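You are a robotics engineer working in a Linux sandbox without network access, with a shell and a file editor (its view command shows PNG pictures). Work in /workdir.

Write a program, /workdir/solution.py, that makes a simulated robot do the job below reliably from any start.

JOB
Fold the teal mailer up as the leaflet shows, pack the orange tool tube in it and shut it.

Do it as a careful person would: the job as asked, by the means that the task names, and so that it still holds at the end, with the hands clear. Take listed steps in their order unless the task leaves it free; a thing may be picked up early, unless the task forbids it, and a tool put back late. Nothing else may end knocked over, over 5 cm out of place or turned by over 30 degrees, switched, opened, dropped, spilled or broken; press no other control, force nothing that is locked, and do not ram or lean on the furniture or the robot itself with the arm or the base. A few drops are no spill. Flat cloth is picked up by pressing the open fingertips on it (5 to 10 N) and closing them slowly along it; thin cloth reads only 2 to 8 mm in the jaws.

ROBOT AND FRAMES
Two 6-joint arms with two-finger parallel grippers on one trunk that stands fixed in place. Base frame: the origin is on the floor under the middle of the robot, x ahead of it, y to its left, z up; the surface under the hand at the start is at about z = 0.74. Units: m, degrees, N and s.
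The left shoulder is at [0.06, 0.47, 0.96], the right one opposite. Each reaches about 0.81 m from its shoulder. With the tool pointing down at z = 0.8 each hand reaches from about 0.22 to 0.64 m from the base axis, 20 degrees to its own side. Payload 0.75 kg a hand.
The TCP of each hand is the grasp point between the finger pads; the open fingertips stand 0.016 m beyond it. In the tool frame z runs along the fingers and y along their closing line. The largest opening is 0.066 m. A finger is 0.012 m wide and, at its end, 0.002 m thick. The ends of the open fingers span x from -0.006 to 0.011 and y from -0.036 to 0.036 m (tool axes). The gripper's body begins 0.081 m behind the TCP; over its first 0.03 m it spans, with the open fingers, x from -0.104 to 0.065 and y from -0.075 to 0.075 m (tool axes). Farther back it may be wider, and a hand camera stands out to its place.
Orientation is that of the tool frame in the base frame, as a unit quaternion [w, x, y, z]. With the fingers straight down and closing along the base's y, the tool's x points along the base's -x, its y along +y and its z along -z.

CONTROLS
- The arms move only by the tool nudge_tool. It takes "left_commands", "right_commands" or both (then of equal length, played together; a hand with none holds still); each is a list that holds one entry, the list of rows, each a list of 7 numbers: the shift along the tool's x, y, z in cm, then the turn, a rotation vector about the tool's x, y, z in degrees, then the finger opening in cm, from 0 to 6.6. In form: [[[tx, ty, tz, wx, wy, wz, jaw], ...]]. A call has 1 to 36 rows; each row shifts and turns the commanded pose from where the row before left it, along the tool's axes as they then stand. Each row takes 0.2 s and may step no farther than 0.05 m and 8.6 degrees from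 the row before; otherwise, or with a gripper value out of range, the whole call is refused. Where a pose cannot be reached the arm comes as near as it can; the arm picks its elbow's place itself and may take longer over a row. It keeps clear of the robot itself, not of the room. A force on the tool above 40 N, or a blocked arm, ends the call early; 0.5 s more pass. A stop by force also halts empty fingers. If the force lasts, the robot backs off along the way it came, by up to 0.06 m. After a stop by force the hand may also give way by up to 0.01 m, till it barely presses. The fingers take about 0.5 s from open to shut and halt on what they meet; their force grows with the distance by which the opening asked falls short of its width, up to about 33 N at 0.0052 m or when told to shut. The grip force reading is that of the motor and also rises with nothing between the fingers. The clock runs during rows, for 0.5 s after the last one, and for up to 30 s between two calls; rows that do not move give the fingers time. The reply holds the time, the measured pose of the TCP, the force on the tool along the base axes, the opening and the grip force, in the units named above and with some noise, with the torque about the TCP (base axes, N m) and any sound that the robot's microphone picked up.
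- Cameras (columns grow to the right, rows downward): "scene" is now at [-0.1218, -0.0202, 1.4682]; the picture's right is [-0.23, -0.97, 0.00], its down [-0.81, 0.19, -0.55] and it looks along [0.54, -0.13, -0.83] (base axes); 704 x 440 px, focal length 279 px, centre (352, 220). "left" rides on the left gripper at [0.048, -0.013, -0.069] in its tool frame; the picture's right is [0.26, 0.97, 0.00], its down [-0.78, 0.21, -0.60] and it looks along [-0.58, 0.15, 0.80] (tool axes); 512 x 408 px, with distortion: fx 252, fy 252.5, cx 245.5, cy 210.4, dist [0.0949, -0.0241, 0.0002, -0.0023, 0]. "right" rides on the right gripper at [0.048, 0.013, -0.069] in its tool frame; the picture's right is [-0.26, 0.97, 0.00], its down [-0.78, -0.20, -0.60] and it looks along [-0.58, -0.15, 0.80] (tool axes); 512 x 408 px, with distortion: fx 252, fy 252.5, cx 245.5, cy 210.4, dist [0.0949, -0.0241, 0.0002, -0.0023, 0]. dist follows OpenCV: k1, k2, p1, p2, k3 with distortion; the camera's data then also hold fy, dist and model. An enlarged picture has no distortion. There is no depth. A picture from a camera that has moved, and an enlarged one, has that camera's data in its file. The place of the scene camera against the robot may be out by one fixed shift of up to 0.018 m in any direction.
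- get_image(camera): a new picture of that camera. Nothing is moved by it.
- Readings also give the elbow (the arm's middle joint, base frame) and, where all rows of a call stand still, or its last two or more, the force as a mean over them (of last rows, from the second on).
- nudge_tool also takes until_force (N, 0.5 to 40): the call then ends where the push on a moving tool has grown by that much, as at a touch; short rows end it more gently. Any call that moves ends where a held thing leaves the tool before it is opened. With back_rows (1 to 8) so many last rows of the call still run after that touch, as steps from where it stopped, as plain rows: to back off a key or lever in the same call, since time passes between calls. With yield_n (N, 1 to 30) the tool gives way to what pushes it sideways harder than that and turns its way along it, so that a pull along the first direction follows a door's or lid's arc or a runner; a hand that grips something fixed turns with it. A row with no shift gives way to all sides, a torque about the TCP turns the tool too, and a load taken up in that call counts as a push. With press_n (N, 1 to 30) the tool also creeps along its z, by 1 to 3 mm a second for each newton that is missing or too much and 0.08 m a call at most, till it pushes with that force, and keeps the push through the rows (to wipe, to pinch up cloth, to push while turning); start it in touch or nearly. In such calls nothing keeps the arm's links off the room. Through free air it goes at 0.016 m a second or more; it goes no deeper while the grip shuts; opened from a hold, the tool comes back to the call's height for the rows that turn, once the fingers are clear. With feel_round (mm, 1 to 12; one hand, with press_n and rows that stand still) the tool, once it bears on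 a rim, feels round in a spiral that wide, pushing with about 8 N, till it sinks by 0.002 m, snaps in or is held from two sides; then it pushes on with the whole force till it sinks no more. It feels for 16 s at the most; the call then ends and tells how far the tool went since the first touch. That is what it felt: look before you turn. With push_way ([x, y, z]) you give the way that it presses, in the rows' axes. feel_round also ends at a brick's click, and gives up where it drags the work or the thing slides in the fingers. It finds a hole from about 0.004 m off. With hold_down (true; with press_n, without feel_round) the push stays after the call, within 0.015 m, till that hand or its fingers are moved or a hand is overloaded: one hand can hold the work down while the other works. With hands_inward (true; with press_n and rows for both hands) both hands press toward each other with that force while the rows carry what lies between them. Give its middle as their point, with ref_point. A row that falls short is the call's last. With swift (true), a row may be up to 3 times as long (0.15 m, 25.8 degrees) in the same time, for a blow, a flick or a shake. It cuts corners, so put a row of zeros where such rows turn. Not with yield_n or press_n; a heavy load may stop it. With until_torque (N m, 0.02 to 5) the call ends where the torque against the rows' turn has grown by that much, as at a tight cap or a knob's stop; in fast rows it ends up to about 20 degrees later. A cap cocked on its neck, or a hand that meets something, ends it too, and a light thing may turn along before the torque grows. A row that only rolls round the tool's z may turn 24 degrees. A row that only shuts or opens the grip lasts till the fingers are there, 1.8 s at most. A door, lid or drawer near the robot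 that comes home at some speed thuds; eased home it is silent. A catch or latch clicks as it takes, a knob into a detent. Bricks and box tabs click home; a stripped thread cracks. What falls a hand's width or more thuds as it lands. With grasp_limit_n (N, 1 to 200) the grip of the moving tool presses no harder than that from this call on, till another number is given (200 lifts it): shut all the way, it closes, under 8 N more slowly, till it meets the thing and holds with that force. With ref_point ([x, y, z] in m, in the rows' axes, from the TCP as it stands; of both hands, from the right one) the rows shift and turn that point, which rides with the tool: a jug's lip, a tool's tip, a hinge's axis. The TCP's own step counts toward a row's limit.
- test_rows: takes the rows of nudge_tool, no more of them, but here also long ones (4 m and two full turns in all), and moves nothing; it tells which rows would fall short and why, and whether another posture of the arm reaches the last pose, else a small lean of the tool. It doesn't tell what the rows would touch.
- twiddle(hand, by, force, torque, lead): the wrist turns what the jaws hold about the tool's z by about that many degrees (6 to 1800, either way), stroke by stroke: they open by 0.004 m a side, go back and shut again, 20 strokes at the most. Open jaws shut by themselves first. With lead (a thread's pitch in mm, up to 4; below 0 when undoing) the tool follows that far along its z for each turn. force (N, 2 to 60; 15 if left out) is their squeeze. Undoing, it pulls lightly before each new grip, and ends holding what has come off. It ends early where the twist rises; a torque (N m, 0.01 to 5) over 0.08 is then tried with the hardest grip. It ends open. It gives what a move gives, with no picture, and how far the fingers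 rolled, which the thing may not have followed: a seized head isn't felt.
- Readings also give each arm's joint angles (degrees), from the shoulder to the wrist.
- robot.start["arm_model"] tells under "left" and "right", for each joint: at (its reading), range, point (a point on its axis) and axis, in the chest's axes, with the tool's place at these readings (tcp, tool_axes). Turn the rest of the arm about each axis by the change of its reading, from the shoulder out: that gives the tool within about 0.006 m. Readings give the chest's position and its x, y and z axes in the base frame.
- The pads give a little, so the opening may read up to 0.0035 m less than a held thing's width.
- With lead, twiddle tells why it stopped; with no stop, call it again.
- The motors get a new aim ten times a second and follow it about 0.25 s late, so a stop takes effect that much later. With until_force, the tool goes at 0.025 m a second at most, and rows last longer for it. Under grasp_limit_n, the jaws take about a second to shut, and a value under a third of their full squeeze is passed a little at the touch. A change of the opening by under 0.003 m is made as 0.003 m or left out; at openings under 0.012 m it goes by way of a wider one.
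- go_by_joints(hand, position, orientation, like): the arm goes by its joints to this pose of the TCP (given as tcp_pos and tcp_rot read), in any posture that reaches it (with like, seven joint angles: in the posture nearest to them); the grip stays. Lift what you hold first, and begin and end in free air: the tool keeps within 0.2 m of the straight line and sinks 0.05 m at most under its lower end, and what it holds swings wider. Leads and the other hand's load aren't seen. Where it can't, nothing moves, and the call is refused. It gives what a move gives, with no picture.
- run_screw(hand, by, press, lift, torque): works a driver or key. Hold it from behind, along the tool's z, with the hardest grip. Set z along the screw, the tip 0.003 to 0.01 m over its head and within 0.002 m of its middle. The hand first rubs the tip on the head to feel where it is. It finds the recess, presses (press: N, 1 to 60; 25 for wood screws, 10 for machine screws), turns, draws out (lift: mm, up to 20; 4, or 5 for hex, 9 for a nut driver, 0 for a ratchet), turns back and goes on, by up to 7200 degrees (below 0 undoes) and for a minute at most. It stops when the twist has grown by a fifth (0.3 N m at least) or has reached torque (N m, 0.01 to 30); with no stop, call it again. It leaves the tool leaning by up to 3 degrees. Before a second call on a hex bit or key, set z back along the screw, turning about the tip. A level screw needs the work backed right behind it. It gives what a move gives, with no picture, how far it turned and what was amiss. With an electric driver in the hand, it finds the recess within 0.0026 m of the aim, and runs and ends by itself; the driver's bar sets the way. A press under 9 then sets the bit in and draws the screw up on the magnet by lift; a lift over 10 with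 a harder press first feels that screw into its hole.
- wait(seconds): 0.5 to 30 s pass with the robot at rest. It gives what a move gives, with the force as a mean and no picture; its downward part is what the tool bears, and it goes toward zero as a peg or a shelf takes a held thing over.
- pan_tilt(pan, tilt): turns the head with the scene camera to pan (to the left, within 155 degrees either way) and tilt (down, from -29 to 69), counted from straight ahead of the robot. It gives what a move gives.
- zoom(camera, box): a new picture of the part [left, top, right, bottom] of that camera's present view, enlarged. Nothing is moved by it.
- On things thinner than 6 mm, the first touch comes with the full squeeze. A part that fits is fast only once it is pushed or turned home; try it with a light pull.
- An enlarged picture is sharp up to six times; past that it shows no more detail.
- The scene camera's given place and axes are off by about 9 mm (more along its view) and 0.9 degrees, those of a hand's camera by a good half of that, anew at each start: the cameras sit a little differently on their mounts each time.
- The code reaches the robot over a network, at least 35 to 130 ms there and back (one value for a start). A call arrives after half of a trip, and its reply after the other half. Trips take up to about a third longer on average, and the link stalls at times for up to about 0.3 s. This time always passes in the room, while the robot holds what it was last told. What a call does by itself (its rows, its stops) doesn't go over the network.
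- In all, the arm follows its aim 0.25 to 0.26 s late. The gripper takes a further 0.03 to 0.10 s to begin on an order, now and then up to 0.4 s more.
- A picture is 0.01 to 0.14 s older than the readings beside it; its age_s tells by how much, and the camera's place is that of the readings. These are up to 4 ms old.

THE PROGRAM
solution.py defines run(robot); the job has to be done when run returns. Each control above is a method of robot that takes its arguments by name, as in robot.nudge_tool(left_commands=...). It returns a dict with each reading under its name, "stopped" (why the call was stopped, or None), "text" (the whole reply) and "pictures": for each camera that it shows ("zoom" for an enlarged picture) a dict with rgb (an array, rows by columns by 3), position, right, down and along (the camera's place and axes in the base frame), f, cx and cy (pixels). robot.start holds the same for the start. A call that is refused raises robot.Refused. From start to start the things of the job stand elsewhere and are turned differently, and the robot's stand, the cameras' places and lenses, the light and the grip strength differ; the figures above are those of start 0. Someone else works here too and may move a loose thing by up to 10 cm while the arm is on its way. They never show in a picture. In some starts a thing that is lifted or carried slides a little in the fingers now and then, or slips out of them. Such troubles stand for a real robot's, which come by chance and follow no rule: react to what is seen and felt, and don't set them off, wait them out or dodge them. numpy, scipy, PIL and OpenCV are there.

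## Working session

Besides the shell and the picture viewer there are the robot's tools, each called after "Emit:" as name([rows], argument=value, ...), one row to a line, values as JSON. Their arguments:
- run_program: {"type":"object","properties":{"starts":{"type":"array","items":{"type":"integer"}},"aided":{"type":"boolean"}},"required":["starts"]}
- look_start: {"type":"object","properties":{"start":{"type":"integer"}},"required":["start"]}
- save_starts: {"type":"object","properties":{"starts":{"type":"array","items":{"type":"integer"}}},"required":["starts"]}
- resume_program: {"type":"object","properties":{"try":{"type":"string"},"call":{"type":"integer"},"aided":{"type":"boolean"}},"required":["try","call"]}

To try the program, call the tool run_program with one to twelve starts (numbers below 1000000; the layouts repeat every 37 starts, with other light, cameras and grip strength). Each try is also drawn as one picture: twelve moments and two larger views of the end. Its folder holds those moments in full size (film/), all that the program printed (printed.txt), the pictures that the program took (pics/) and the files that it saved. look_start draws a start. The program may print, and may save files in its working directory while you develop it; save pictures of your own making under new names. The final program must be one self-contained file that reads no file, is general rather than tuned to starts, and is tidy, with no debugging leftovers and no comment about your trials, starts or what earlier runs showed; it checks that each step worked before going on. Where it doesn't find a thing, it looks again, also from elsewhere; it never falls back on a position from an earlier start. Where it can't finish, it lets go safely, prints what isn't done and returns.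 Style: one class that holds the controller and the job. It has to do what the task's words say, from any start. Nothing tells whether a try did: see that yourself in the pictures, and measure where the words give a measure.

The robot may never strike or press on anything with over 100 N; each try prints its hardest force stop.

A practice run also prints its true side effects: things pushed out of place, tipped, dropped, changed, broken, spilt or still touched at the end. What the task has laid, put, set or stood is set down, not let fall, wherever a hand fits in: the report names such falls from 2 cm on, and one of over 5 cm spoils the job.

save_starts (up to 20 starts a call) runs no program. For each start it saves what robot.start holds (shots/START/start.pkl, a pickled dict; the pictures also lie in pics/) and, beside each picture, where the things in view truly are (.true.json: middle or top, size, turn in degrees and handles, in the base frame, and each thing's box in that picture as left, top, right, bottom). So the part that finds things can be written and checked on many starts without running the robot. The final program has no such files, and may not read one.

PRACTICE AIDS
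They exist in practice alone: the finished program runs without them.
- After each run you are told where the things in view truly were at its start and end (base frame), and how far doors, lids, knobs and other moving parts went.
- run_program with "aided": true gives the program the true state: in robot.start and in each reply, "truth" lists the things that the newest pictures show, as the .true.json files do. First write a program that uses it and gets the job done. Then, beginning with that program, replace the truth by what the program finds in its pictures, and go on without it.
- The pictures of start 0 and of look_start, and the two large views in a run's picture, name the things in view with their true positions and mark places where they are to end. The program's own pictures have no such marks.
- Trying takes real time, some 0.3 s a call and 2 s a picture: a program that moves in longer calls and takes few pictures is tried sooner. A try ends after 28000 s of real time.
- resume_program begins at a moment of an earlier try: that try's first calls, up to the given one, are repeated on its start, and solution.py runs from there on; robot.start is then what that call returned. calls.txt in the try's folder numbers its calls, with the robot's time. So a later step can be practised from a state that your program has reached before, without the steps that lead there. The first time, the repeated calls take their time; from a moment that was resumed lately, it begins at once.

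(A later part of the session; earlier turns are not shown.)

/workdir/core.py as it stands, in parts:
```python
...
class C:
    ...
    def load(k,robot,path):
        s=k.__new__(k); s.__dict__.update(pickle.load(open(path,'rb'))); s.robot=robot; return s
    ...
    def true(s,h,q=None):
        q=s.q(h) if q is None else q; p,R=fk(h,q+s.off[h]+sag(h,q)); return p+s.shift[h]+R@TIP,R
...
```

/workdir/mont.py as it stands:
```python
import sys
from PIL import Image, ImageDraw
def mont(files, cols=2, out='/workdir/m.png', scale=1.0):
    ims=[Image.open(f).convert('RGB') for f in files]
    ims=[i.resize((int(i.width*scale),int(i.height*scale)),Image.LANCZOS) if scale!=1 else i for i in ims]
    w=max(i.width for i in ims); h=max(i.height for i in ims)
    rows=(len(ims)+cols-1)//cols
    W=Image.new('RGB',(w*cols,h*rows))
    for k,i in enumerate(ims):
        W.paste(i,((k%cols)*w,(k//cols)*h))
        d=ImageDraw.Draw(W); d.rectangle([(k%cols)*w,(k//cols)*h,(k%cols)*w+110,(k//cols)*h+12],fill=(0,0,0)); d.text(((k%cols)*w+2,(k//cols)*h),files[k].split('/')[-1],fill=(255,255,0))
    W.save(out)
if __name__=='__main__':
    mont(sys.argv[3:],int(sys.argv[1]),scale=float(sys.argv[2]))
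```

```bash
cd /workdir; cat vis.py; cat t5.py; cat runs/022_start18/solution.py; cat solution.py; ls runs; nproc; free -g
```

```text
import numpy as np, cv2
from scipy.spatial.transform import Rotation as Ro
from scipy.ndimage import map_coordinates, gaussian_filter
# half outline (u,v) mm, going from the front middle over the left side to the back middle
HALF=[[(-110.5,12),(-110.5,91.5)],[(-108.5,93),(-106.5,119),(-92,144),(-64,144)],
 [(-58.5,146),(-58.5,148.5)],[(-54.5,149),(-51.5,206.5),(-42,206.5)],[(-18,206.5),(18,206.5)],[(42,206.5),(51.5,206.5),(54.5,149)],
 [(64,144),(92,144),(106.5,119),(108.5,97)],[(117,98),(125,105.5),(143,119),(159,127),(198.5,127),(213.5,84.5)],[(222,78),(247,78)],[(267.5,55),(267.5,0)]]
SLOT=[[(18,85.5),(18,90.3),(42,90.3),(42,85.5),(18,85.5)][::-1],[(-42,85.5),(-42,90.3),(-18,90.3),(-18,85.5),(-42,85.5)][::-1]]
def samples(lines,step=4):
    P=[];N=[];I=[];k=0
    for ln in lines:
        for a,b in zip(ln[:-1],ln[1:]):
            a=np.array(a,float);b=np.array(b,float);L=np.linalg.norm(b-a);t=(b-a)/L;n=np.array([-t[1],t[0]])
            for s in np.arange(2,L-1.9,step):
                for m in(1,-1): P.append([*((a+t*s)*[1,m]),0]);N.append([*(n*[1,m]),0]);I.append(k)
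            k+=1
    return np.array(P)/1000,np.array(N),np.array(I)
EP,EN,EI=samples(HALF+SLOT)
def campose(c):
    R=np.c_[c['right'],c['down'],c['along']]; U,_,V=np.linalg.svd(R); return np.array(c['position']),U@V
def proj(c,X):
    x=X[...,0]/X[...,2]; y=X[...,1]/X[...,2]
    if 'dist' in c:
        k1,k2,p1,p2,k3=c['dist']; r=np.minimum(x*x+y*y,2.2); g=1+r*(k1+r*(k2+r*k3))
        x,y=x*g+2*p1*x*y+p2*(r+2*x*x),y*g+p1*(r+2*y*y)+2*p2*x*y
    return np.stack([c['cx']+c['f']*x,c['cy']+c.get('fy',c['f'])*y],-1)
OFF=0.5
def tealness(rgb):
    a=rgb.astype('f4'); return gaussian_filter((a[...,2]+a[...,1])/2-a[...,0],0.6), a.max(2)
def edges(c,T,X,Nn,rng):
    t,br=T; u=proj(c,X); n=proj(c,X+Nn*1e-4)-u
    e=np.cross(Nn,c['_up']); tt=proj(c,X+e*1e-4)-u; nn=np.stack([-tt[:,1],tt[:,0]],1); nn*=np.sign((nn*n).sum(1))[:,None]/np.linalg.norm(nn,axis=1)[:,None]
    s=np.arange(-rng-4,rng+4.1,0.5); G=u[:,None]+nn[:,None]*s[None,:,None]-OFF
    pr=map_coordinates(t,[G[...,1],G[...,0]],order=1,cval=np.nan); b=map_coordinates(br,[G[...,1],G[...,0]],order=1)
    pr=np.maximum(pr,0)
    g=pr[:,:-4]-pr[:,4:]; g=np.nan_to_num(g); g[:,:6]=0; g[:,-6:]=0
    sc=g*np.exp(-0.5*(s[2:-2]/(rng+1e-9))**2); k=sc.argmax(1)+2; i=np.arange(len(k)); k=np.clip(k,7,len(s)-8)
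    lvl=pr[i,k-6]; out=pr[i,k+6]
    w=np.stack([pr[i,k+j] for j in range(-6,7)],1)
    pos=s[k]-3.25+0.5*np.clip((w-out[:,None])/(lvl-out+1e-6)[:,None],0,1.1).sum(1)
    good=(X[:,2]>0.03)&(lvl>35)&(out<0.35*lvl)&np.isfinite(pos)&(b[i,np.minimum(k+14,len(s)-1)]>60)&(np.abs(X[:,:2]/X[:,2:]).max(1)<1.15)
    return u+nn*pos[:,None],nn,good
def fit(c,p,R,rngs=(30,20,12,6,4,3,3),P=EP,N=EN):
    # p,R: camera in blank frame
    T=tealness(c['rgb'])
    for rng in rngs:
        c['_up']=R[2]
        U,nn,good=edges(c,T,(P-p)@R,N@R,rng); U=U[good];nn=nn[good];Q=P[good]
        for it in range(6):
            f=lambda d:((proj(c,(Q-p-d[:3])@(Ro.from_rotvec(d[3:]).as_matrix()@R))-U)*nn).sum(1)
            r=f(np.zeros(6)); J=np.stack([(f(e*1e-5)-r)/1e-5 for e in np.eye(6)],1)
            w=1/(1+(r/max(0.4,rng/6))**2); H=J.T@(J*w[:,None])+np.diag([1e3]*3+[1e2]*3)*rng**2/9
            d=-np.linalg.solve(H,J.T@(w*r)); p=p+d[:3]; R=Ro.from_rotvec(d[3:]).as_matrix()@R
    return p,R,dict(r=r,good=good,H=H,U=U,w=w)
def draw(c,p,R,info=None,P=EP):
    im=c['rgb'].copy(); X=(P-p)@R
    for u in proj(c,X[X[:,2]>0.03]):
        if abs(u).max()<2000: cv2.circle(im,(int(u[0]),int(u[1])),1,(255,0,0),-1)
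    return im
from t3 import *; from vis import *
ims=[]; obs=[]
for s in out:
    log,st=pickle.load(open(f'runs/006_start{s}/log.pkl','rb'))
    for h in('left','right'):
        D=prep(out[s],h); x=least_squares(res,np.zeros(42),args=(D,h,'g'),loss='soft_l1').x
        cs=[e[1]['pictures'][h] for e in log if e[0]==h]
        g=np.percentile([c['rgb'].max(2) for c in cs],70,axis=0)
        mp=D[0]['mp']+x[6:9]; mR=Ro.from_rotvec(x[9:12]).as_matrix()@D[0]['mR']
        obs.append((cs[0],g,mp,mR,D[0]['r'][h+'_grip_width']))
# silhouette lines of a finger: A(+x outer edge), chisel edge, B(-x inner edge)
def lines(m,w,sg):
    xa,xb,z,ya,yb,ax,ay,bx,by=m; d=np.linspace(0.002,0.022,10)[:,None]; t=np.linspace(0.15,0.85,6)[:,None]
    A=np.array([xa,w/2+ya,z])+d*[ax,ay,-1]; B=np.array([xb,w/2+yb,z])+d*[bx,by,-1]
    C=np.array([xa,w/2+yb,z])*t+(1-t)*np.array([xb,w/2+yb,z])
    return np.vstack([A,C,B])*[1,sg,1]
from scipy.ndimage import distance_transform_edt as edt
SD=[]
for c,g,mp,mR,w in obs:
    G=cv2.resize(g.astype('f4'),None,fx=4,fy=4,interpolation=cv2.INTER_CUBIC); k=G<105
    SD.append(gaussian_filter(edt(~k)-edt(k),1.5)/4)
def pix(x,i):
    c,g,mp,mR,w=obs[i]; Z=Rz(x[9+i]); dp=x[13+3*i:16+3*i]
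    P=np.vstack([lines(x[:9],w,s) for s in(1,-1)])
    return proj(c,(P-Z@mp-dp)@(Z@mR))
def r2(x):
    r=[]
    for i in range(4):
        u=pix(x,i)*4-0.5; r.append(map_coordinates(SD[i],[u[:,1],u[:,0]],order=1))
    return np.r_[np.concatenate(r),x[13:]*1500,(x[:9]-m0)*[100,100,1500,300,300,2,2,2,2]]
m0=np.array([0.0085,-0.0015,0.016,0.0015,0,0.23,0.43,-0.38,0.08])
f=least_squares(r2,np.r_[m0,0,-0.05,0,0,np.zeros(12)],loss='soft_l1',x_scale=np.r_[[1e-3]*5,[0.05]*4,[0.02]*4,[1e-3]*12],diff_step=None)
print(f.x[:5]*1000,f.x[5:9],np.degrees(f.x[9:13]),f.x[13:]*1000,f.fun[:208].std(),[o[4] for o in obs])
for i in range(4):
    im=cv2.cvtColor(cv2.resize(obs[i][1].astype('u1'),None,fx=3,fy=3),cv2.COLOR_GRAY2BGR)
    for u in pix(f.x,i)*3: cv2.circle(im,(int(u[0]),int(u[1])),2,(0,0,255),-1)
    ims.append(im[300:800,250:1250])
cv2.imwrite('m.png',np.vstack([np.hstack(ims[:2]),np.hstack(ims[2:])]))
import sys; sys.path.insert(0,'/workdir')
from core import *
def run(robot):
    c=C(robot); c.setM(c.truth(robot.start)); P=c.P
    c.off['left']=np.radians([-0.1,0,-0.1,1.1,0,0.77]); c.off['right']=np.radians([0,-0.8,1.7,1.5,-3,5.67]); c.sync()
    RL=T(110,35,180); U=170
    F=lambda v,z,th,f=(0,0,0),j=6.6: P((U,v,z),T(-90,th,180),j,f,-1)
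    E=-127; H=-82.5; L=44.5
    c.jump('right',F(E-20,150,25)); c.jump('left',P((U,30,150),RL))
    c.go(left=[P((U,30,12),RL)],right=[F(E-8,12,25)],hold=1)
    c.go(v=0.03,hold=2,left=[P((U,30,2),RL),P((U,30,2),RL,0,(0,0,-12))])
    at=dict(at=(90,-30,40),half=50)
    def A(a,r,th,f=0,j=6.6):
        co,si=cs(a); return F(H-r*co-1.5*si,1.5+r*si-1.5*co,th,(0,f*co,-f*si),j)
    c.lift('right',(U,H),-90,L,25,55); c.look('55',**at)
    c.go(v=0.05,hold=1,right=[A(45,L+12,35),A(10,L+10,45,j=3)]); c.look('rel',**at)
    # grip
    g=np.array([U-109.7,H-25*cs(45)[0],25*cs(45)[1]]); RG=rot('x',45)@rot('y',15)@R0
    def G(a,ph,j=0):
        Q=rot('y',-ph); return P(np.array([56.5+53.2*cs(a)[0],0,1.5+53.2*cs(a)[1]])+Q@g,Q@RG,j)
    c.go(v=0.04,hold=2,right=[G(0,0,3)]); c.go(hold=3,right=[G(0,0)]); c.look('grip',**at); print(c.r['right_grip_width'])
    if c.r['right_grip_width']<0.0002: return
    RL=T(100,30,90)
    c.go(left=[P((U,30,3),T(110,35,180)),P((U,30,30),T(110,35,180)),P((-30,20,30),RL),P((-30,20,10),RL)]); c.go(v=0.03,left=[P((-30,20,2),RL),P((-30,20,2),RL,0,(0,0,-15))])
    c.save('a')
    ph=lambda a: np.interp(a,[0,30,150],[0,25,60])
    for a0,a in((0,30),(30,60),(60,90),(90,120),(120,150)):
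        c.go(v=0.05,hold=1,right=[G(b,ph(b)) for b in np.arange(a0+10,a+1,10)]); c.look(f'{a} {ph(a)-a}',**at)
        if c.r['stopped']: break
    c.r=robot.wait(seconds=20)
    c.go(v=0.05,hold=1,right=[G(b,np.interp(b,[90,150],[36,60])) for b in np.arange(140,89,-10)]); c.look('90',**at)
    c.go(hold=3,right=[G(90,36,3)]); t,R,_=c.goal['right']; c.go(right=[(t-0.06*R[:,2],)]); c.look('rel',**at)
import sys; sys.path.insert(0,'/workdir')
from core import *
def run(robot):
    c=s=C(robot); c.setM(c.truth(robot.start)); P=c.P
    c.off['left']=np.radians([-0.1,0,-0.1,1.1,0,0.77]); c.off['right']=np.radians([0,-0.8,1.7,1.5,-3,5.67]); c.sync()
    RL=T(110,35,180); U=175; h='right'; L=44.5
    c.jump('right',P((U,-140,150),T(-90,10,180),6.6,fin=-1)); c.jump('left',P((U,50,150),RL))
    c.go(left=[P((U,50,12),RL)],hold=1)
    c.go(v=0.03,hold=2,left=[P((U,50,2),RL),P((U,50,2),RL,0,(0,0,-14))])
    for tilt,f in [(25,9),(10,9),(4,9),(25,14),(10,14),(4,14),(40,12)]*2:
        o=np.array([0,-1.,0]); up=np.array([0,0,1.]); H=np.array([U,-82.5,0.]); R=T(-90,tilt,180); fin=-1
        F=lambda r,z,fi=0,fz=0: s.P(H+o*r+up*z,R,6.6,-o*fi+up*fz,fin)
        def rz(): p=s.pt(h,fin); return np.array([(p-H)@o,p[2]])
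        s.go(hold=1,**{h:[F(L+8,10)]}); s.go(v=0.03,hold=2,**{h:[F(L+6,2),F(L+5,-2,0,-3)]}); r0,z0=rz()
        s.go(v=0.02,hold=2,**{h:[F(L-1.5,z0-0.8,4,-1),F(L-1.5,z0-0.8,f,0)]}); r1,z1=rz(); f1=s.M.T@s.r[h+'_contact_force']
        A=lambda a,f: F((r1-1.5)*cs(a)[0]+1.5*cs(a)[1],z0+1.5+(r1-1.5)*cs(a)[1]-1.5*cs(a)[0],f*cs(a)[0],-f*cs(a)[1])
        s.go(v=0.03,hold=1,**{h:[A(4,f),A(9,f),A(14,f),A(20,f)]}); r2,z2=rz()
        t=s.truth(zoomat(robot,s.W(U,-115,5),14,s.cam))
        print(tilt,f,np.round([r0-L,z0,r1-L,z1,np.hypot(r2,z2-z0)-L,z2],1),f1.round(0),(s.M.T@s.r[h+'_contact_force']).round(0),t['right lid wing']['now'])
        s.go(v=0.05,**{h:[F(L+8,z2)]})
        if t['right lid wing']['now']>5:
            s.go(v=0.08,**{h:[F(L+8,25),F(L-8,25),F(L-8,2),F(L-8,2,0,-3)]},hold=6); s.go(**{h:[F(L-8,12)]})
002_start4
003_start4
004_start4
005_start18
006_start1
006_start18
007_start18
008_start18
009_start18
010_start18
011_start18
012_start18
013_start18
014_start18
015_start18
016_start18
017_start18
018_start18
019_start1
019_start18
019_start4
020_start4
021_start4
022_start18
023_start18
2
               total        used        free      shared  buff/cache   available
Mem:               3           0           3           0           0           3
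Swap:              0           0           0
```

View /workdir/start0/pics/000_scene.png

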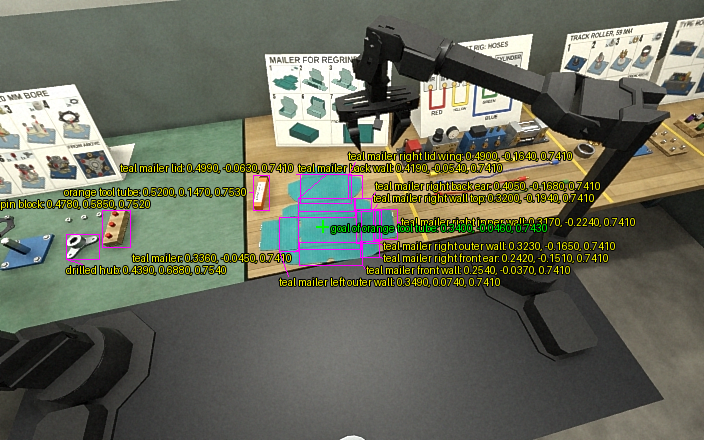

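```bash
cd /workdir; ls runs/002_start4/pics runs/003_start4/pics pics shots/0 shots/0/pics; cat t3.py; cat runs/023_start18/printed.txt | head -30
```

```text
pics:

runs/002_start4/pics:
000_left.json
000_left.png
000_right.json
000_right.png
000_scene.json
000_scene.png
001_zoom.json
001_zoom.png
002_zoom.json
002_zoom.png
003_zoom.json
003_zoom.png
004_zoom.json
004_zoom.png
005_zoom.json
005_zoom.png
006_zoom.json
006_zoom.png
007_zoom.json
007_zoom.png
008_scene.json
008_scene.png

runs/003_start4/pics:
000_left.json
000_left.png
000_right.json
000_right.png
000_scene.json
000_scene.png
025_zoom.json
025_zoom.png
026_right.json
026_right.png
029_zoom.json
029_zoom.png
030_right.json
030_right.png
034_zoom.json
034_zoom.png
035_right.json
035_right.png
038_zoom.json
038_zoom.png
039_right.json
039_right.png

shots/0:
pics
start.pkl

shots/0/pics:
000_left.json
000_left.png
000_left.true.json
000_right.json
000_right.png
000_right.true.json
000_scene.json
000_scene.png
000_scene.true.json
from dev import *; from kin import *
from scipy.optimize import least_squares
out=pickle.load(open('cal.pkl','rb'))
def grav(h,q):
    p,R,ax,pt=fk(h,q,True); e=pt[2]; w=pt[3]
    ms=[(0.8,SH[h]+0.7*(e-SH[h]),1),(0.4,e+0.35*(w-e),2),(0.41,e+0.85*(w-e),3),(0.115,w+0.045*R[:,2],4),(0.25,w+0.09*R[:,2],5),(0.42,w+R[:,2]*0.1-0.034*R[:,0],5),(0.17,w+R[:,2]*0.155,5)]
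    t=np.zeros(6)
    for m,c,k in ms:
        for j in range(k+1): t[j]+=ax[j]@np.cross(c-pt[j],[0,0,-9.81*m])
    return t
def prep(D,h):
    D=[d for d in D if d['h']==h]; prev=None
    for d in D:
        pr,Rr=np.array(d['r'][h+'_tcp_pos']),Rq(d['r'][h+'_tcp_rot']); d['q']=qread(d['r'],h)
        d['qc']=ik(h,*d['cmd'][:2],d['q']); d['g']=grav(h,d['q']); d['dq']=np.sign(d['q']-prev) if prev is not None else np.zeros(6); prev=d['q']
        d['mp']=Rr.T@(d['p0']-pr); d['mR']=Rr.T@d['R0']; d['pr']=pr; d['Rr']=Rr
    return [d for d in D if d['n']>100 and d['res']<0.5]
def res(x,D,h,mode):
    r=[]
    for d in D:
        dq=x[:6].copy()
        if 'g' in mode: dq+=x[12:18]*d['g']
        if 's' in mode: dq+=x[18:24]*np.tanh(d['g']/0.02)
        if 'd' in mode: dq+=x[24:30]*d['dq']
        if 'k' in mode: dq+=x[36:42]*(d['q']-[0,0.5,1.3,0,1,0])
        p0,Ra=fk(h,d['q']); p,R=fk(h,d['q']+dq); p=p+d['pr']-p0; R=R@Ra.T@d['Rr']
        if 'b' in mode: B=Ro.from_rotvec(x[33:36]).as_matrix(); p=B@(p-SH[h])+SH[h]+x[30:33]; R=B@R
        pc=p+R@(d['mp']+x[6:9]); Rc=R@Ro.from_rotvec(x[9:12]).as_matrix()@d['mR']
        r.append(np.r_[(pc-d['pw'])*1000,rv(Rc@d['Rw'].T)*3])
    return np.r_[np.array(r).ravel(),x*10]
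if __name__=='__main__':
  for s in out:
    for h in('left','right'):
        D=prep(out[s],h)
        e=np.degrees([d['qc']-d['q'] for d in D]); dq=np.array([d['dq'] for d in D])
        print(s,h,len(D),'cmd-read mean',e.mean(0).round(2),'dir',(e*dq).mean(0).round(2),'rest',(e-e.mean(0)-dq*(e*dq).mean(0)).std(0).round(2))
        for mode in('','g','gs','gsd','gsb','gsk'):
            f=least_squares(res,np.zeros(42),args=(D,h,mode),loss='soft_l1'); r=f.fun[:-42].reshape(-1,6); x=f.x
            print('  ',mode,r.std(0).round(2),'off',np.degrees(x[:6]).round(1),'cam',(x[6:9]*1000).round(1),np.degrees(x[9:12]).round(1),*[(k,np.degrees(x[a:a+6]).round(2)) for k,a in (('g',12),('s',18),('d',24),('b',30),('k',36)) if k in mode[-1:] or mode=='gs' and k=='g'])
25 9 [ 5.3 -0.3 -0.7 -0.4 -1.1 13. ] [ -8. -17.   2.] [  1. -12.  -1.] 18.5
10 9 [ 6.6 -0.6 -1.6 -0.7 -1.9 11.6] [ -5. -16.   2.] [ -1. -12.  -1.] 19.3
4 9 [ 5.9 -0.7 -1.7 -0.7 -2.4 10.3] [ -2. -16.   4.] [ -0. -12.  -0.] 18.9
OFF right [ 10.4 -21.1  -2.8]
25 14 [  7.7  -0.3  -2.1  -0.4 -21.   15.6] [ -5. -22.   2.] [ 1. -3. -2.] 51.7
OFF right [  8.7 -24.5  -7.9]
10 14 [  4.   -0.4  -4.4   0.7 -21.6  19.1] [ -5. -22.   4.] [ 3. -2. -1.] 64.1
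OFF right [ 1.7 -8.9 -5.1]
OFF right [ 11.8 -28.3  -7.4]
4 14 [  5.2  -0.8 -10.4   2.8 -27.5  16. ] [-10. -21.   7.] [-0. -5. -2.] 77.9
OFF right [  9.9 -22.8  -4.1]
OFF right [  7.2 -14.5   2.1]
40 12 [  6.2  -0.6 -24.9   2.2 -39.6   3.4] [-4. -2.  1.] [ 3. -2. -6.] 54.7
OFF right [  8.4 -20.   -4. ]
OFF right [  8.2 -15.1  -1.1]
25 9 [  5.1  -0.5 -22.    1.9 -35.4   7.3] [-1. -1.  2.] [-0. -2. -4.] 60.4
OFF right [  5.5 -20.6  -5.9]
OFF right [  8.  -17.5  -2.3]
10 9 [  5.9  -0.4 -22.4   3.4 -35.9   7.9] [-4. -5.  0.] [-2. -3. -4.] 73.0
OFF right [  7.2 -20.7  -5.4]
OFF right [  9.7 -17.2  -1. ]
4 9 [  5.7  -0.6 -22.4   2.8 -37.1   6.3] [-5. -4.  1.] [ 1. -1. -3.] 75.6
OFF right [ 13.3 -29.2  -4.2]
OFF right [  7.8 -10.9   0.6]
25 14 [  6.8  -0.1 -31.3   2.1 -41.5   2.8] [-3. -3.  1.] [ -3. -12.  -6.] 66.8
OFF right [ 14.6 -31.3  -6.9]
OFF right [  8.1 -11.5  -2. ]
10 14 [  4.9  -0.4 -33.2   3.8 -39.6   4. ] [-3. -4.  2.] [ -6. -15.  -6.] 80.1
OFF right [ 15.4 -32.3  -4.6]
OFF right [  9.2 -12.6  -0.8]
```

View /workdir/flat.png

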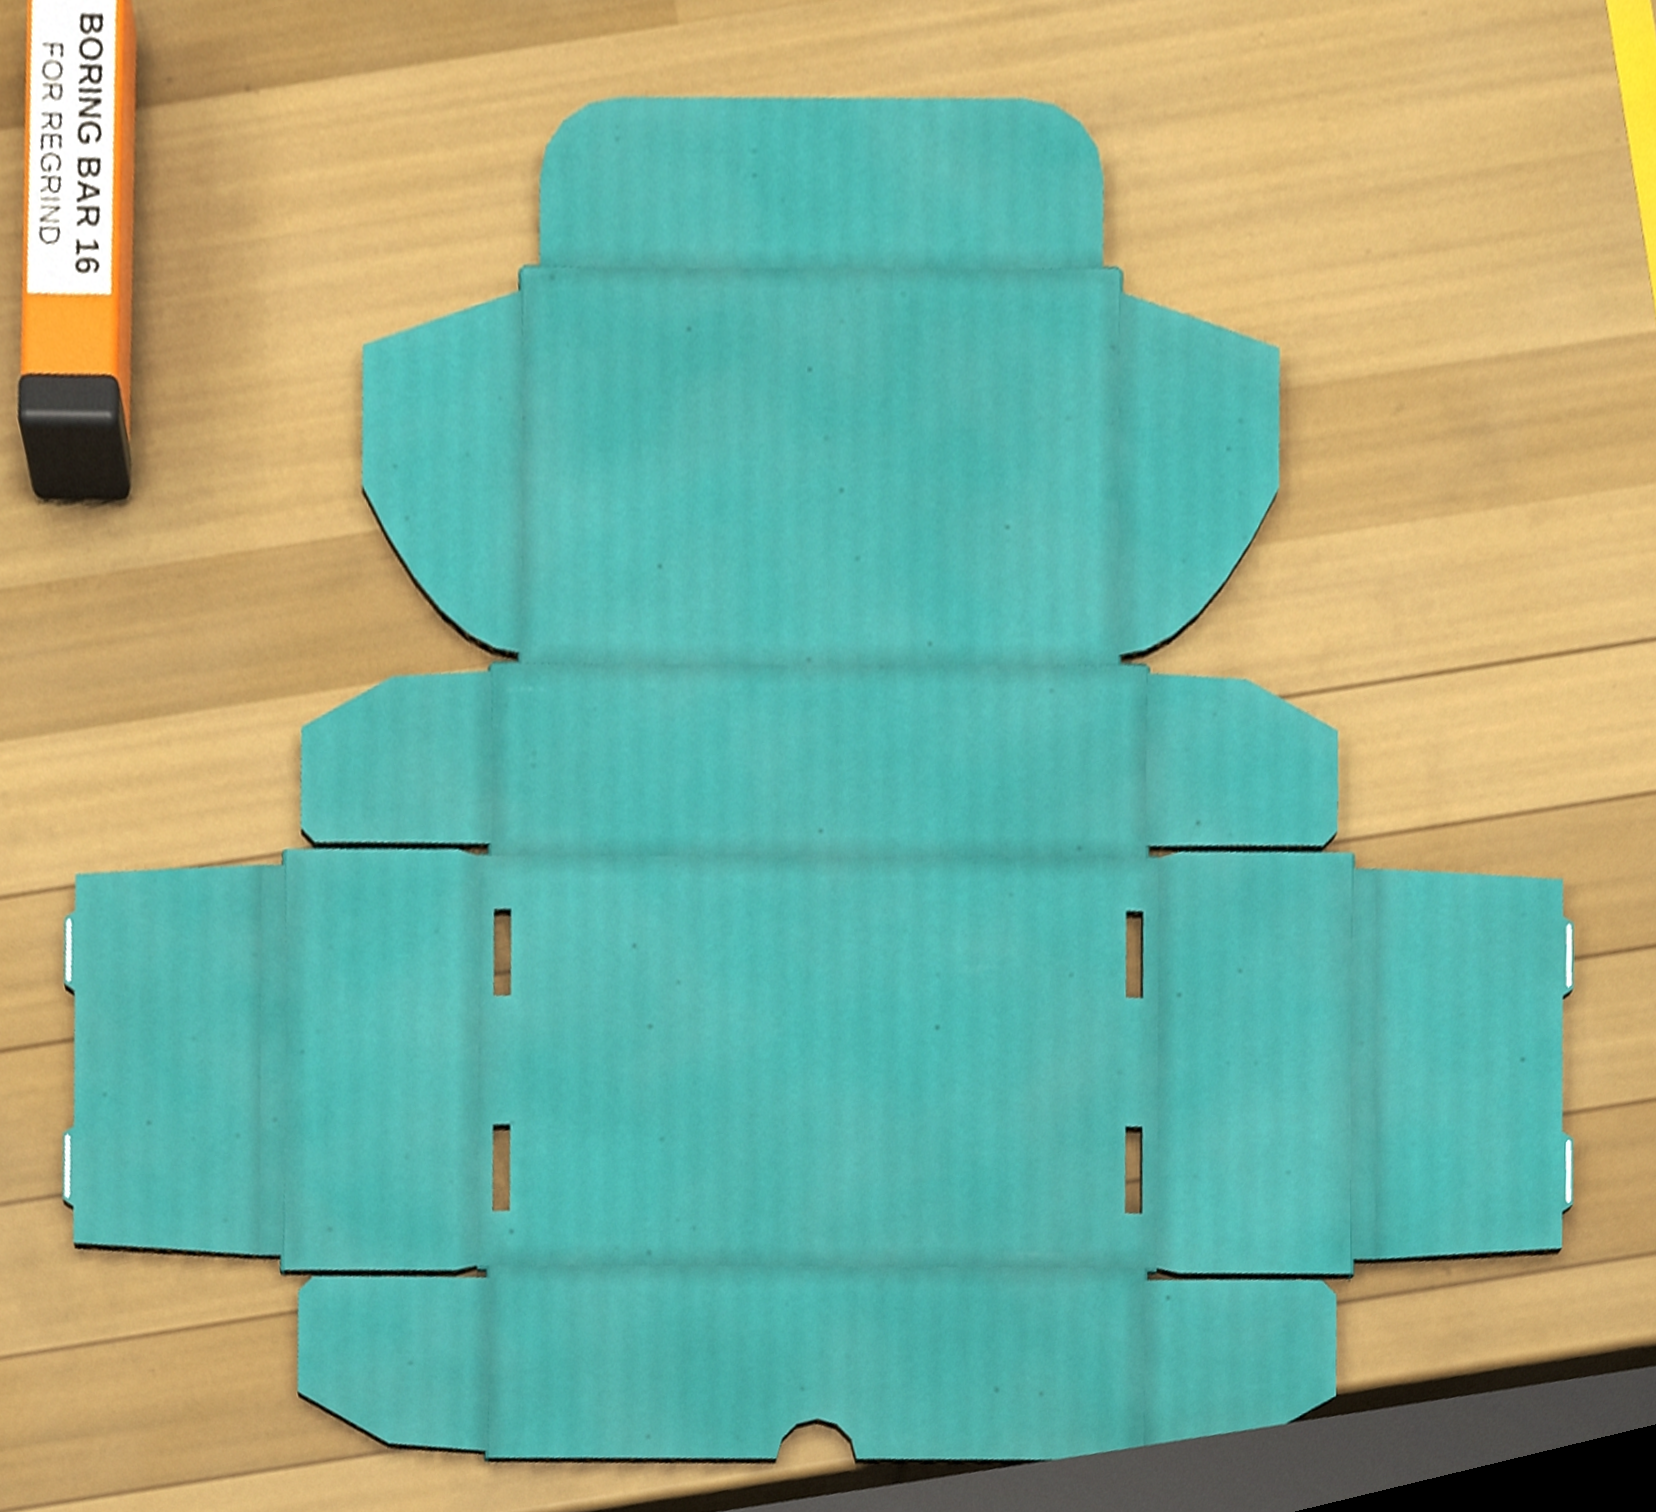

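```bash
cd /workdir; python3 mont.py 3 0.4 runs/002_start4/pics/00[1-6]_zoom.png; cat shots/0/pics/000_scene.true.json | head -c 2500
```

```text
{"time_s": 0.0, "things": [{"name": "teal mailer", "centre": [0.336, -0.045, 0.741], "size": [0.186, 0.113, 0.003], "yaw": -96.0, "tilt": 0, "foot_top_z": [0.74, 0.743], "box": [298, 211, 361, 249]}, {"name": "orange tool tube", "centre": [0.52, 0.147, 0.753], "size": [0.131, 0.027, 0.027], "yaw": -12.0, "tilt": 0, "foot_top_z": [0.74, 0.767], "box": [253, 175, 269, 210]}, {"name": "teal mailer inside", "top": [0.34, -0.046, 0.743], "size": [0.142, 0.086], "yaw": -96.0}, {"name": "drilled hub", "centre": [0.439, 0.688, 0.754], "size": [0.086, 0.077, 0.028], "yaw": -110.0, "tilt": 0, "foot_top_z": [0.74, 0.768], "box": [66, 234, 99, 259]}, {"name": "pin block", "centre": [0.478, 0.585, 0.752], "size": [0.04, 0.116, 0.024], "yaw": -90.0, "tilt": 0, "foot_top_z": [0.74, 0.764], "box": [102, 210, 130, 247]}, {"name": "teal mailer right outer wall", "centre": [0.323, -0.165, 0.741], "moves": "turns", "axis": [-0.99, 0.11, 0.0], "pivot": [0.326, -0.138, 0.741], "now": -0.0, "shut_open": [90.0, 0.0], "box": [356, 209, 379, 243]}, {"name": "teal mailer right wall top", "centre": [0.32, -0.194, 0.741], "moves": "turns", "axis": [-0.99, 0.11, 0.0], "pivot": [0.32, -0.191, 0.741], "now": 0.0, "shut_open": [90.0, 0.0], "box": [373, 210, 381, 240]}, {"name": "teal mailer right inner wall", "centre": [0.317, -0.224, 0.741], "handles": [[0.315, -0.242, 0.741]], "moves": "turns", "axis": [-0.99, 0.11, 0.0], "pivot": [0.319, -0.198, 0.741], "now": 0.0, "shut_open": [90.0, 0.0], "box": [375, 209, 397, 239]}, {"name": "teal mailer right front ear", "centre": [0.242, -0.151, 0.741], "handles": [[0.244, -0.171, 0.741]], "moves": "turns", "axis": [-0.99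, 0.11, 0.0], "pivot": [0.243, -0.126, 0.741], "now": -0.0, "shut_open": [90.0, 0.0], "box": [360, 241, 379, 257]}, {"name": "teal mailer right back ear", "centre": [0.405, -0.168, 0.741], "handles": [[0.399, -0.187, 0.741]], "moves": "turns", "axis": [-0.99, 0.11, 0.0], "pivot": [0.41, -0.144, 0.741], "now": 0.0, "shut_open": [90.0, 0.0], "box": [354, 198, 371, 211]}, {"name": "teal mailer front wall", "centre": [0.254, -0.037, 0.741], "moves": "turns", "axis": [0.11, 0.99, 0.0], "pivot": [0.28, -0.039, 0.741], "now": 0.0, "shut_open": [90.0, 0.0], "box": [299, 242, 362, 265]}, {"name": "studded hub", "centre": [0.457, 0.967, 0.764], "size": [0.086, 0.077, 0.049], "yaw": -76.0, "tilt": 0, "foot_top_z": [0.74, 0.789]}, {"name": "teal mailer back wall", "centre": [0.419, -0.054, 0.741], "moves": "turns", "axis": [-0.11, -0.99, 0.0
```

View /workdir/m.png

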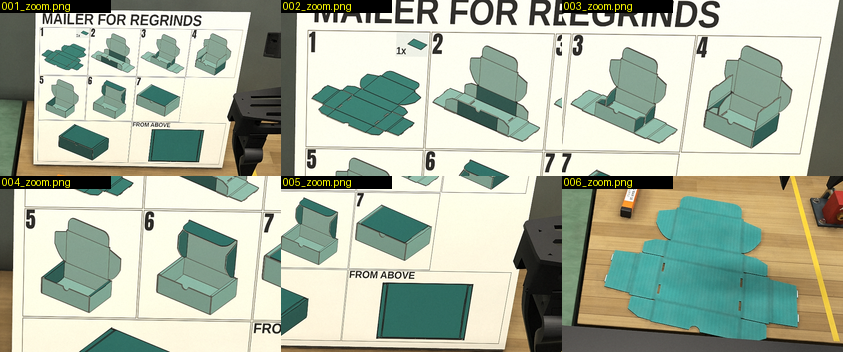

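```bash
cd /workdir; cut -c1-110 runs/015_start18/printed.txt; echo; cut -c1-110 runs/016_start18/printed.txt; echo; cat runs/015_start18/solution.py; python3 -c "
import json
d=json.load(open('shots/0/pics/000_scene.true.json'))
for t in d['things']:
    if 'mailer' in t['name']: print({k:v for k,v in t.items() if k not in('box',)})
d=json.load(open('shots/18/pics/000_scene.true.json'))
for t in d['things'][:3]: print(t)
"; python3 -c "import mujoco" ; python3 -c "import numba"
```

```text
170 0 20 | rbe=172 | M [ 2. -1.  2.] -89.0 0 | l:[82.4 50.8  3.7] F[-2.4  3.4 21.2] r:[ 80.3 -14.9  17.1] F[-1
rel | rbe=104 | M [ 2. -1.  2.] -89.0 0 | l:[82.4 50.8  3.7] F[-2.1  4.  21.6] r:[ 76.8 -74.1  46.2] F[ 3.9  4
170 0 0 | rbe=169 | M [ 2. -1.  2.] -89.0 0 | l:[82.4 50.8  3.7] F[-2.3  3.3 21. ] r:[ 78.3 -17.3  18.7] F[-3.
rel | rbe=104 | M [ 2. -1.  2.] -89.0 0 | l:[82.4 50.8  3.8] F[-2.7  3.1 21.8] r:[ 75.5 -74.   44.2] F[ 3.5  3
177 10 1 | rbe=172 | M [ 2. -1.  2.] -89.0 0 | l:[82.6 50.9  3.6] F[-0.7  1.8 19.3] r:[ 79.5 -16.6  16.6] F[-4
rel | rbe=104 | M [ 2. -1.  2.] -89.0 0 | l:[82.5 50.8  3.7] F[-2.4  4.1 22.8] r:[ 75.1 -75.   45.2] F[ 3.8  3
177 10 20 | rbe=172 | M [ 2. -1.  2.] -89.0 0 | l:[82.8 51.   3.6] F[-1.6  2.8 20.8] r:[ 78.7 -17.1  16.6] F[-
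rel | rbe=104 | M [ 2. -1.  2.] -89.0 0 | l:[82.6 50.9  3.7] F[-2.3  4.  22.8] r:[ 76.8 -73.8  46.9] F[ 4.2  4
back 50 | rbe=49 | M [ 2. -1.  2.] -89.0 0 | l:[82.6 50.9  3.8] F[-1.6  3.5 20.6] r:[  75.8 -115.4   34. ] F[ 
rel | rbe=81 | M [ 2. -1.  2.] -89.0 0 | l:[82.6 50.9  3.8] F[-1.5  3.6 21.5] r:[ 78.4 -72.2  39.8] F[-3.8 -4.
back 20 | rbe=20 | M [ 2. -1.  2.] -89.0 0 | l:[82.6 50.9  3.8] F[-1.3  3.7 20.5] r:[  75.1 -129.2   17.8] F[0
rel | rbe=52 | M [ 2. -1.  2.] -89.0 0 | l:[82.6 50.9  3.8] F[-2.1  1.4 20.7] r:[ 78.1 -71.9  40.1] F[-3.7 -4.
back 2 | rbe=3 | M [ 2. -1.  2.] -89.0 0 | l:[82.6 50.9  3.8] F[-1.9  3.1 21.2] r:[  76.2 -131.9    5.6] F[-0.
rel | rbe=34 | M [ 2. -1.  2.] -89.0 0 | l:[82.6 50.9  3.8] F[-1.7  1.9 21.7] r:[ 77.6 -73.3  38.8] F[-4.  -4.
90 | rbe=93 | M [ 2. -1.  2.] -89.0 0 | l:[82.6 50.8  3.8] F[-2.   2.5 21. ] r:[ 77.6 -58.   53.2] F[-3.3 -3.5
rel | rbe=54 | M [ 2. -1.  2.] -89.0 0 | l:[82.6 50.8  3.8] F[-1.4  2.3 21.1] r:[  76.9 -102.6   44.7] F[0.6 0
150 | rbe=148 | M [ 2. -1.  2.] -89.0 0 | l:[82.6 50.8  3.8] F[-1.   1.7 21.4] r:[ 79.  -23.   33.5] F[-4.1 -4
rel | rbe=64 | M [ 2. -1.  2.] -89.0 0 | l:[82.7 50.8  3.8] F[-1.7  2.8 20. ] r:[  76.6 -103.1   43.7] F[0.5 1

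55 |  | M [ 2. -1.  2.] -89.0 0 | l:[173.   31.6   5.8] F[-6.   7.2 21.3] r:[165.5 -77.6  40.5] F[ 0.2 -0.  -3
rel |  | M [ 2. -1.  2.] -89.0 0 | l:[173.1  31.5   5.8] F[-6.2  8.2 19.6] r:[ 170.3 -123.8   21.7] F[1.2 0.6 
grip |  | M [ 2. -1.  2.] -89.0 0 | l:[173.1  31.5   5.8] F[-6.5  7.9 20.6] r:[170.2 -99.9  18.8] F[-0.8 -0.5 
0.0
SAVE a 23.3
30 -5.0 |  | M [ 1. -2.  1.] -89.0 0 | l:[-29.2  19.5   4.9] F[-2.1  4.4 21.5] r:[147.5 -99.8  65.2] F[ 4.2  0
60 -26.25 |  | M [ 1. -2.  1.] -89.0 0 | l:[-29.2  19.5   4.9] F[-2.7  4.8 21.4] r:[ 121.7 -101.7   92.9] F[ 4
90 -47.5 |  | M [ 1. -2.  1.] -89.0 0 | l:[-29.2  19.4   4.9] F[-1.4  5.4 22.2] r:[  87.9 -100.2  106.7] F[ 4.
120 -68.75 |  | M [ 1. -2.  1.] -89.0 0 | l:[-29.2  19.4   4.9] F[-1.9  3.  20.9] r:[ 52.6 -99.9 107.4] F[ 3.2
150 -90.0 |  | M [ 1. -2.  1.] -89.0 0 | l:[-29.1  19.4   4.9] F[-1.2  4.2 22.2] r:[  25.4 -101.2   88.6] F[1.
90 |  | M [ 1. -2.  1.] -89.0 0 | l:[-29.   19.1   4.9] F[-0.5  3.7 21.1] r:[  95.6 -101.1  104.2] F[-3.8 -0.7
rel |  | M [ 1. -2.  1.] -89.0 0 | l:[-29.   19.1   4.9] F[-1.6  4.5 21.1] r:[  85.  -139.3  144.4] F[ 4.2  1.

import sys; sys.path.insert(0,'/workdir')
from core import *
def run(robot):
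    c=C.load(robot,'/workdir/runs/014_start18/a.pkl'); P=c.P
    F=lambda v,z,th,f=(0,0,0),j=6.6: P((79,v,z),rot('x',th)@R0,j,f,-1)
    at=dict(at=(80,-90,20),half=30)
    def A(a,r,th,f=0,j=6.6):
        co,si=cs(a); return F(-90.5-r*co-1.5*si,1.5+r*si-1.5*co,th,(0,f*si,f*co),j)
    for k,(f,t) in enumerate(((0,20),(0,0),(10,1),(10,20))):
        a=170 if k<2 else 177
        c.go(v=0.08,hold=1,right=[A(b,42,15) for b in np.arange(80,170,15)]+[A(a,42,15),A(a,42,15,f)])
        if t: c.r=robot.wait(seconds=t)
        c.look(f'{a} {f} {t}',**at)
        c.go(v=0.08,hold=1,right=[A(b,42,15) for b in np.arange(160,60,-15)]); c.look('rel',**at)
    c.go(right=[F(-110,75,15),F(-70,75,0,j=0),F(-70,42,0,j=0)])
    B=lambda a: P((79,-90.5-42*cs(a)[0]+3*cs(a)[1],1.5+42*cs(a)[1]+3*cs(a)[0]),rot('x',np.interp(a,[40,90],[10,-15]))@R0)
    for a in(50,20,2):
        c.go(v=0.08,hold=1,right=[B(b) for b in np.linspace(100,a,7)]); c.look(f'back {a}',**at)
        c.go(v=0.08,hold=1,right=[B(b) for b in np.linspace(a,110,7)]); c.look('rel',**at)
    c.go(right=[F(-70,75,0,j=0),F(-150,75,15),F(-150,15,45),A(20,42,45)])
    for a in(90,150):
        th=lambda a: np.interp(a,[45,90],[45,15])
        c.go(v=0.06,hold=1,right=[A(b,42,th(b)) for b in np.arange(30,a+1,10)]); T=c.look(f'{a}',**at)
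        c.go(v=0.06,hold=1,right=[A(b,42,th(b)) for b in np.arange(a-15,19,-10)]); c.look('rel',**at)
{'name': 'teal mailer', 'centre': [0.336, -0.045, 0.741], 'size': [0.186, 0.113, 0.003], 'yaw': -96.0, 'tilt': 0, 'foot_top_z': [0.74, 0.743]}
{'name': 'teal mailer inside', 'top': [0.34, -0.046, 0.743], 'size': [0.142, 0.086], 'yaw': -96.0}
{'name': 'teal mailer right outer wall', 'centre': [0.323, -0.165, 0.741], 'moves': 'turns', 'axis': [-0.99, 0.11, 0.0], 'pivot': [0.326, -0.138, 0.741], 'now': -0.0, 'shut_open': [90.0, 0.0]}
{'name': 'teal mailer right wall top', 'centre': [0.32, -0.194, 0.741], 'moves': 'turns', 'axis': [-0.99, 0.11, 0.0], 'pivot': [0.32, -0.191, 0.741], 'now': 0.0, 'shut_open': [90.0, 0.0]}
{'name': 'teal mailer right inner wall', 'centre': [0.317, -0.224, 0.741], 'handles': [[0.315, -0.242, 0.741]], 'moves': 'turns', 'axis': [-0.99, 0.11, 0.0], 'pivot': [0.319, -0.198, 0.741], 'now': 0.0, 'shut_open': [90.0, 0.0]}
{'name': 'teal mailer right front ear', 'centre': [0.242, -0.151, 0.741], 'handles': [[0.244, -0.171, 0.741]], 'moves': 'turns', 'axis': [-0.99, 0.11, 0.0], 'pivot': [0.243, -0.126, 0.741], 'now': -0.0, 'shut_open': [90.0, 0.0]}
{'name': 'teal mailer right back ear', 'centre': [0.405, -0.168, 0.741], 'handles': [[0.399, -0.187, 0.741]], 'moves': 'turns', 'axis': [-0.99, 0.11, 0.0], 'pivot': [0.41, -0.144, 0.741], 'now': 0.0, 'shut_open': [90.0, 0.0]}
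{'name': 'teal mailer front wall', 'centre': [0.254, -0.037, 0.741], 'moves': 'turns', 'axis': [0.11, 0.99, 0.0], 'pivot': [0.28, -0.039, 0.741], 'now': 0.0, 'shut_open': [90.0, 0.0]}
{'name': 'teal mailer back wall', 'centre': [0.419, -0.054, 0.741], 'moves': 'turns', 'axis': [-0.11, -0.99, 0.0], 'pivot': [0.392, -0.052, 0.741], 'now': -0.0, 'shut_open': [90.0, 0.0]}
{'name': 'teal mailer right lid wing', 'centre': [0.49, -0.164, 0.741], 'handles': [[0.5, -0.182, 0.741]], 'moves': 'turns', 'axis': [-0.99, 0.11, 0.0], 'pivot': [0.489, -0.144, 0.741], 'now': 0.0, 'shut_open': [90.0, 0.0]}
{'name': 'teal mailer lid', 'centre': [0.499, -0.063, 0.741], 'moves': 'turns', 'axis': [-0.11, -0.99, 0.0], 'pivot': [0.445, -0.057, 0.741], 'now': -0.0, 'shut_open': [90.0, 0.0]}
{'name': 'teal mailer left outer wall', 'centre': [0.349, 0.074, 0.741], 'moves': 'turns', 'axis': [0.99, -0.11, 0.0], 'pivot': [0.346, 0.047, 0.741], 'now': -0.0, 'shut_open': [90.0, 0.0]}
{'name': 'teal mailer', 'centre': [0.322, -0.048, 0.741], 'size': [0.186, 0.113, 0.003], 'yaw': -89.0, 'tilt': 0, 'foot_top_z': [0.74, 0.743], 'box': [262, 266, 335, 323]}
{'name': 'orange tool tube', 'centre': [0.538, 0.152, 0.753], 'size': [0.131, 0.027, 0.027], 'yaw': -7.0, 'tilt': 0, 'foot_top_z': [0.74, 0.767], 'box': [212, 238, 225, 276]}
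{'name': 'teal mailer inside', 'top': [0.326, -0.048, 0.743], 'size': [0.142, 0.086], 'yaw': -89.0}Traceback (most recent call last):
  File "<string>", line 1, in <module>
    import numba
ModuleNotFoundError: No module named 'numba'
```

View /workdir/shots/18/pics/000_scene.png

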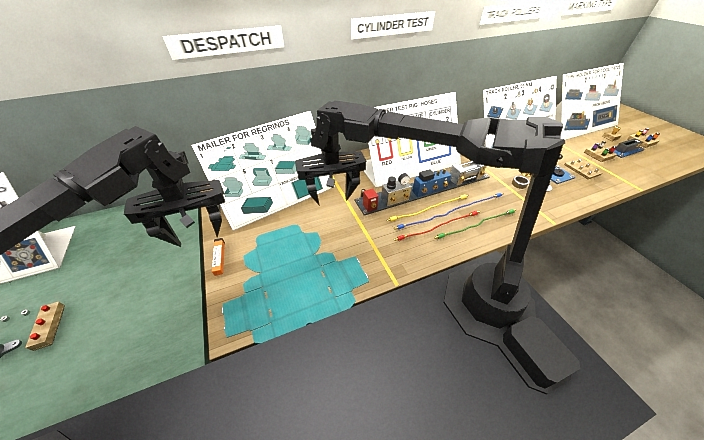

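```bash
cd /workdir; python3 -c "
import mujoco; print(mujoco.__version__)
m=mujoco.MjModel.from_xml_string('<mujoco><worldbody><light pos=\"0 0 1\"/><geom type=\"box\" size=\".1 .1 .1\"/></worldbody></mujoco>'); d=mujoco.MjData(m); mujoco.mj_step(m,d); print('step ok')
"; for g in osmesa egl; do MUJOCO_GL=$g timeout 20 python3 -c "
import mujoco
m=mujoco.MjModel.from_xml_string('<mujoco><worldbody><light pos=\"0 0 1\"/><geom type=\"box\" size=\".1 .1 .1\"/></worldbody></mujoco>'); d=mujoco.MjData(m); mujoco.mj_step(m,d)
r=mujoco.Renderer(m,200,200); r.update_scene(d); print('$g',r.render().mean())" 2>&1 | tail -1; done
```

```text
3.10.0
step ok
AttributeError: 'NoneType' object has no attribute 'glGetError'
AttributeError: 'NoneType' object has no attribute 'eglQueryString'
```

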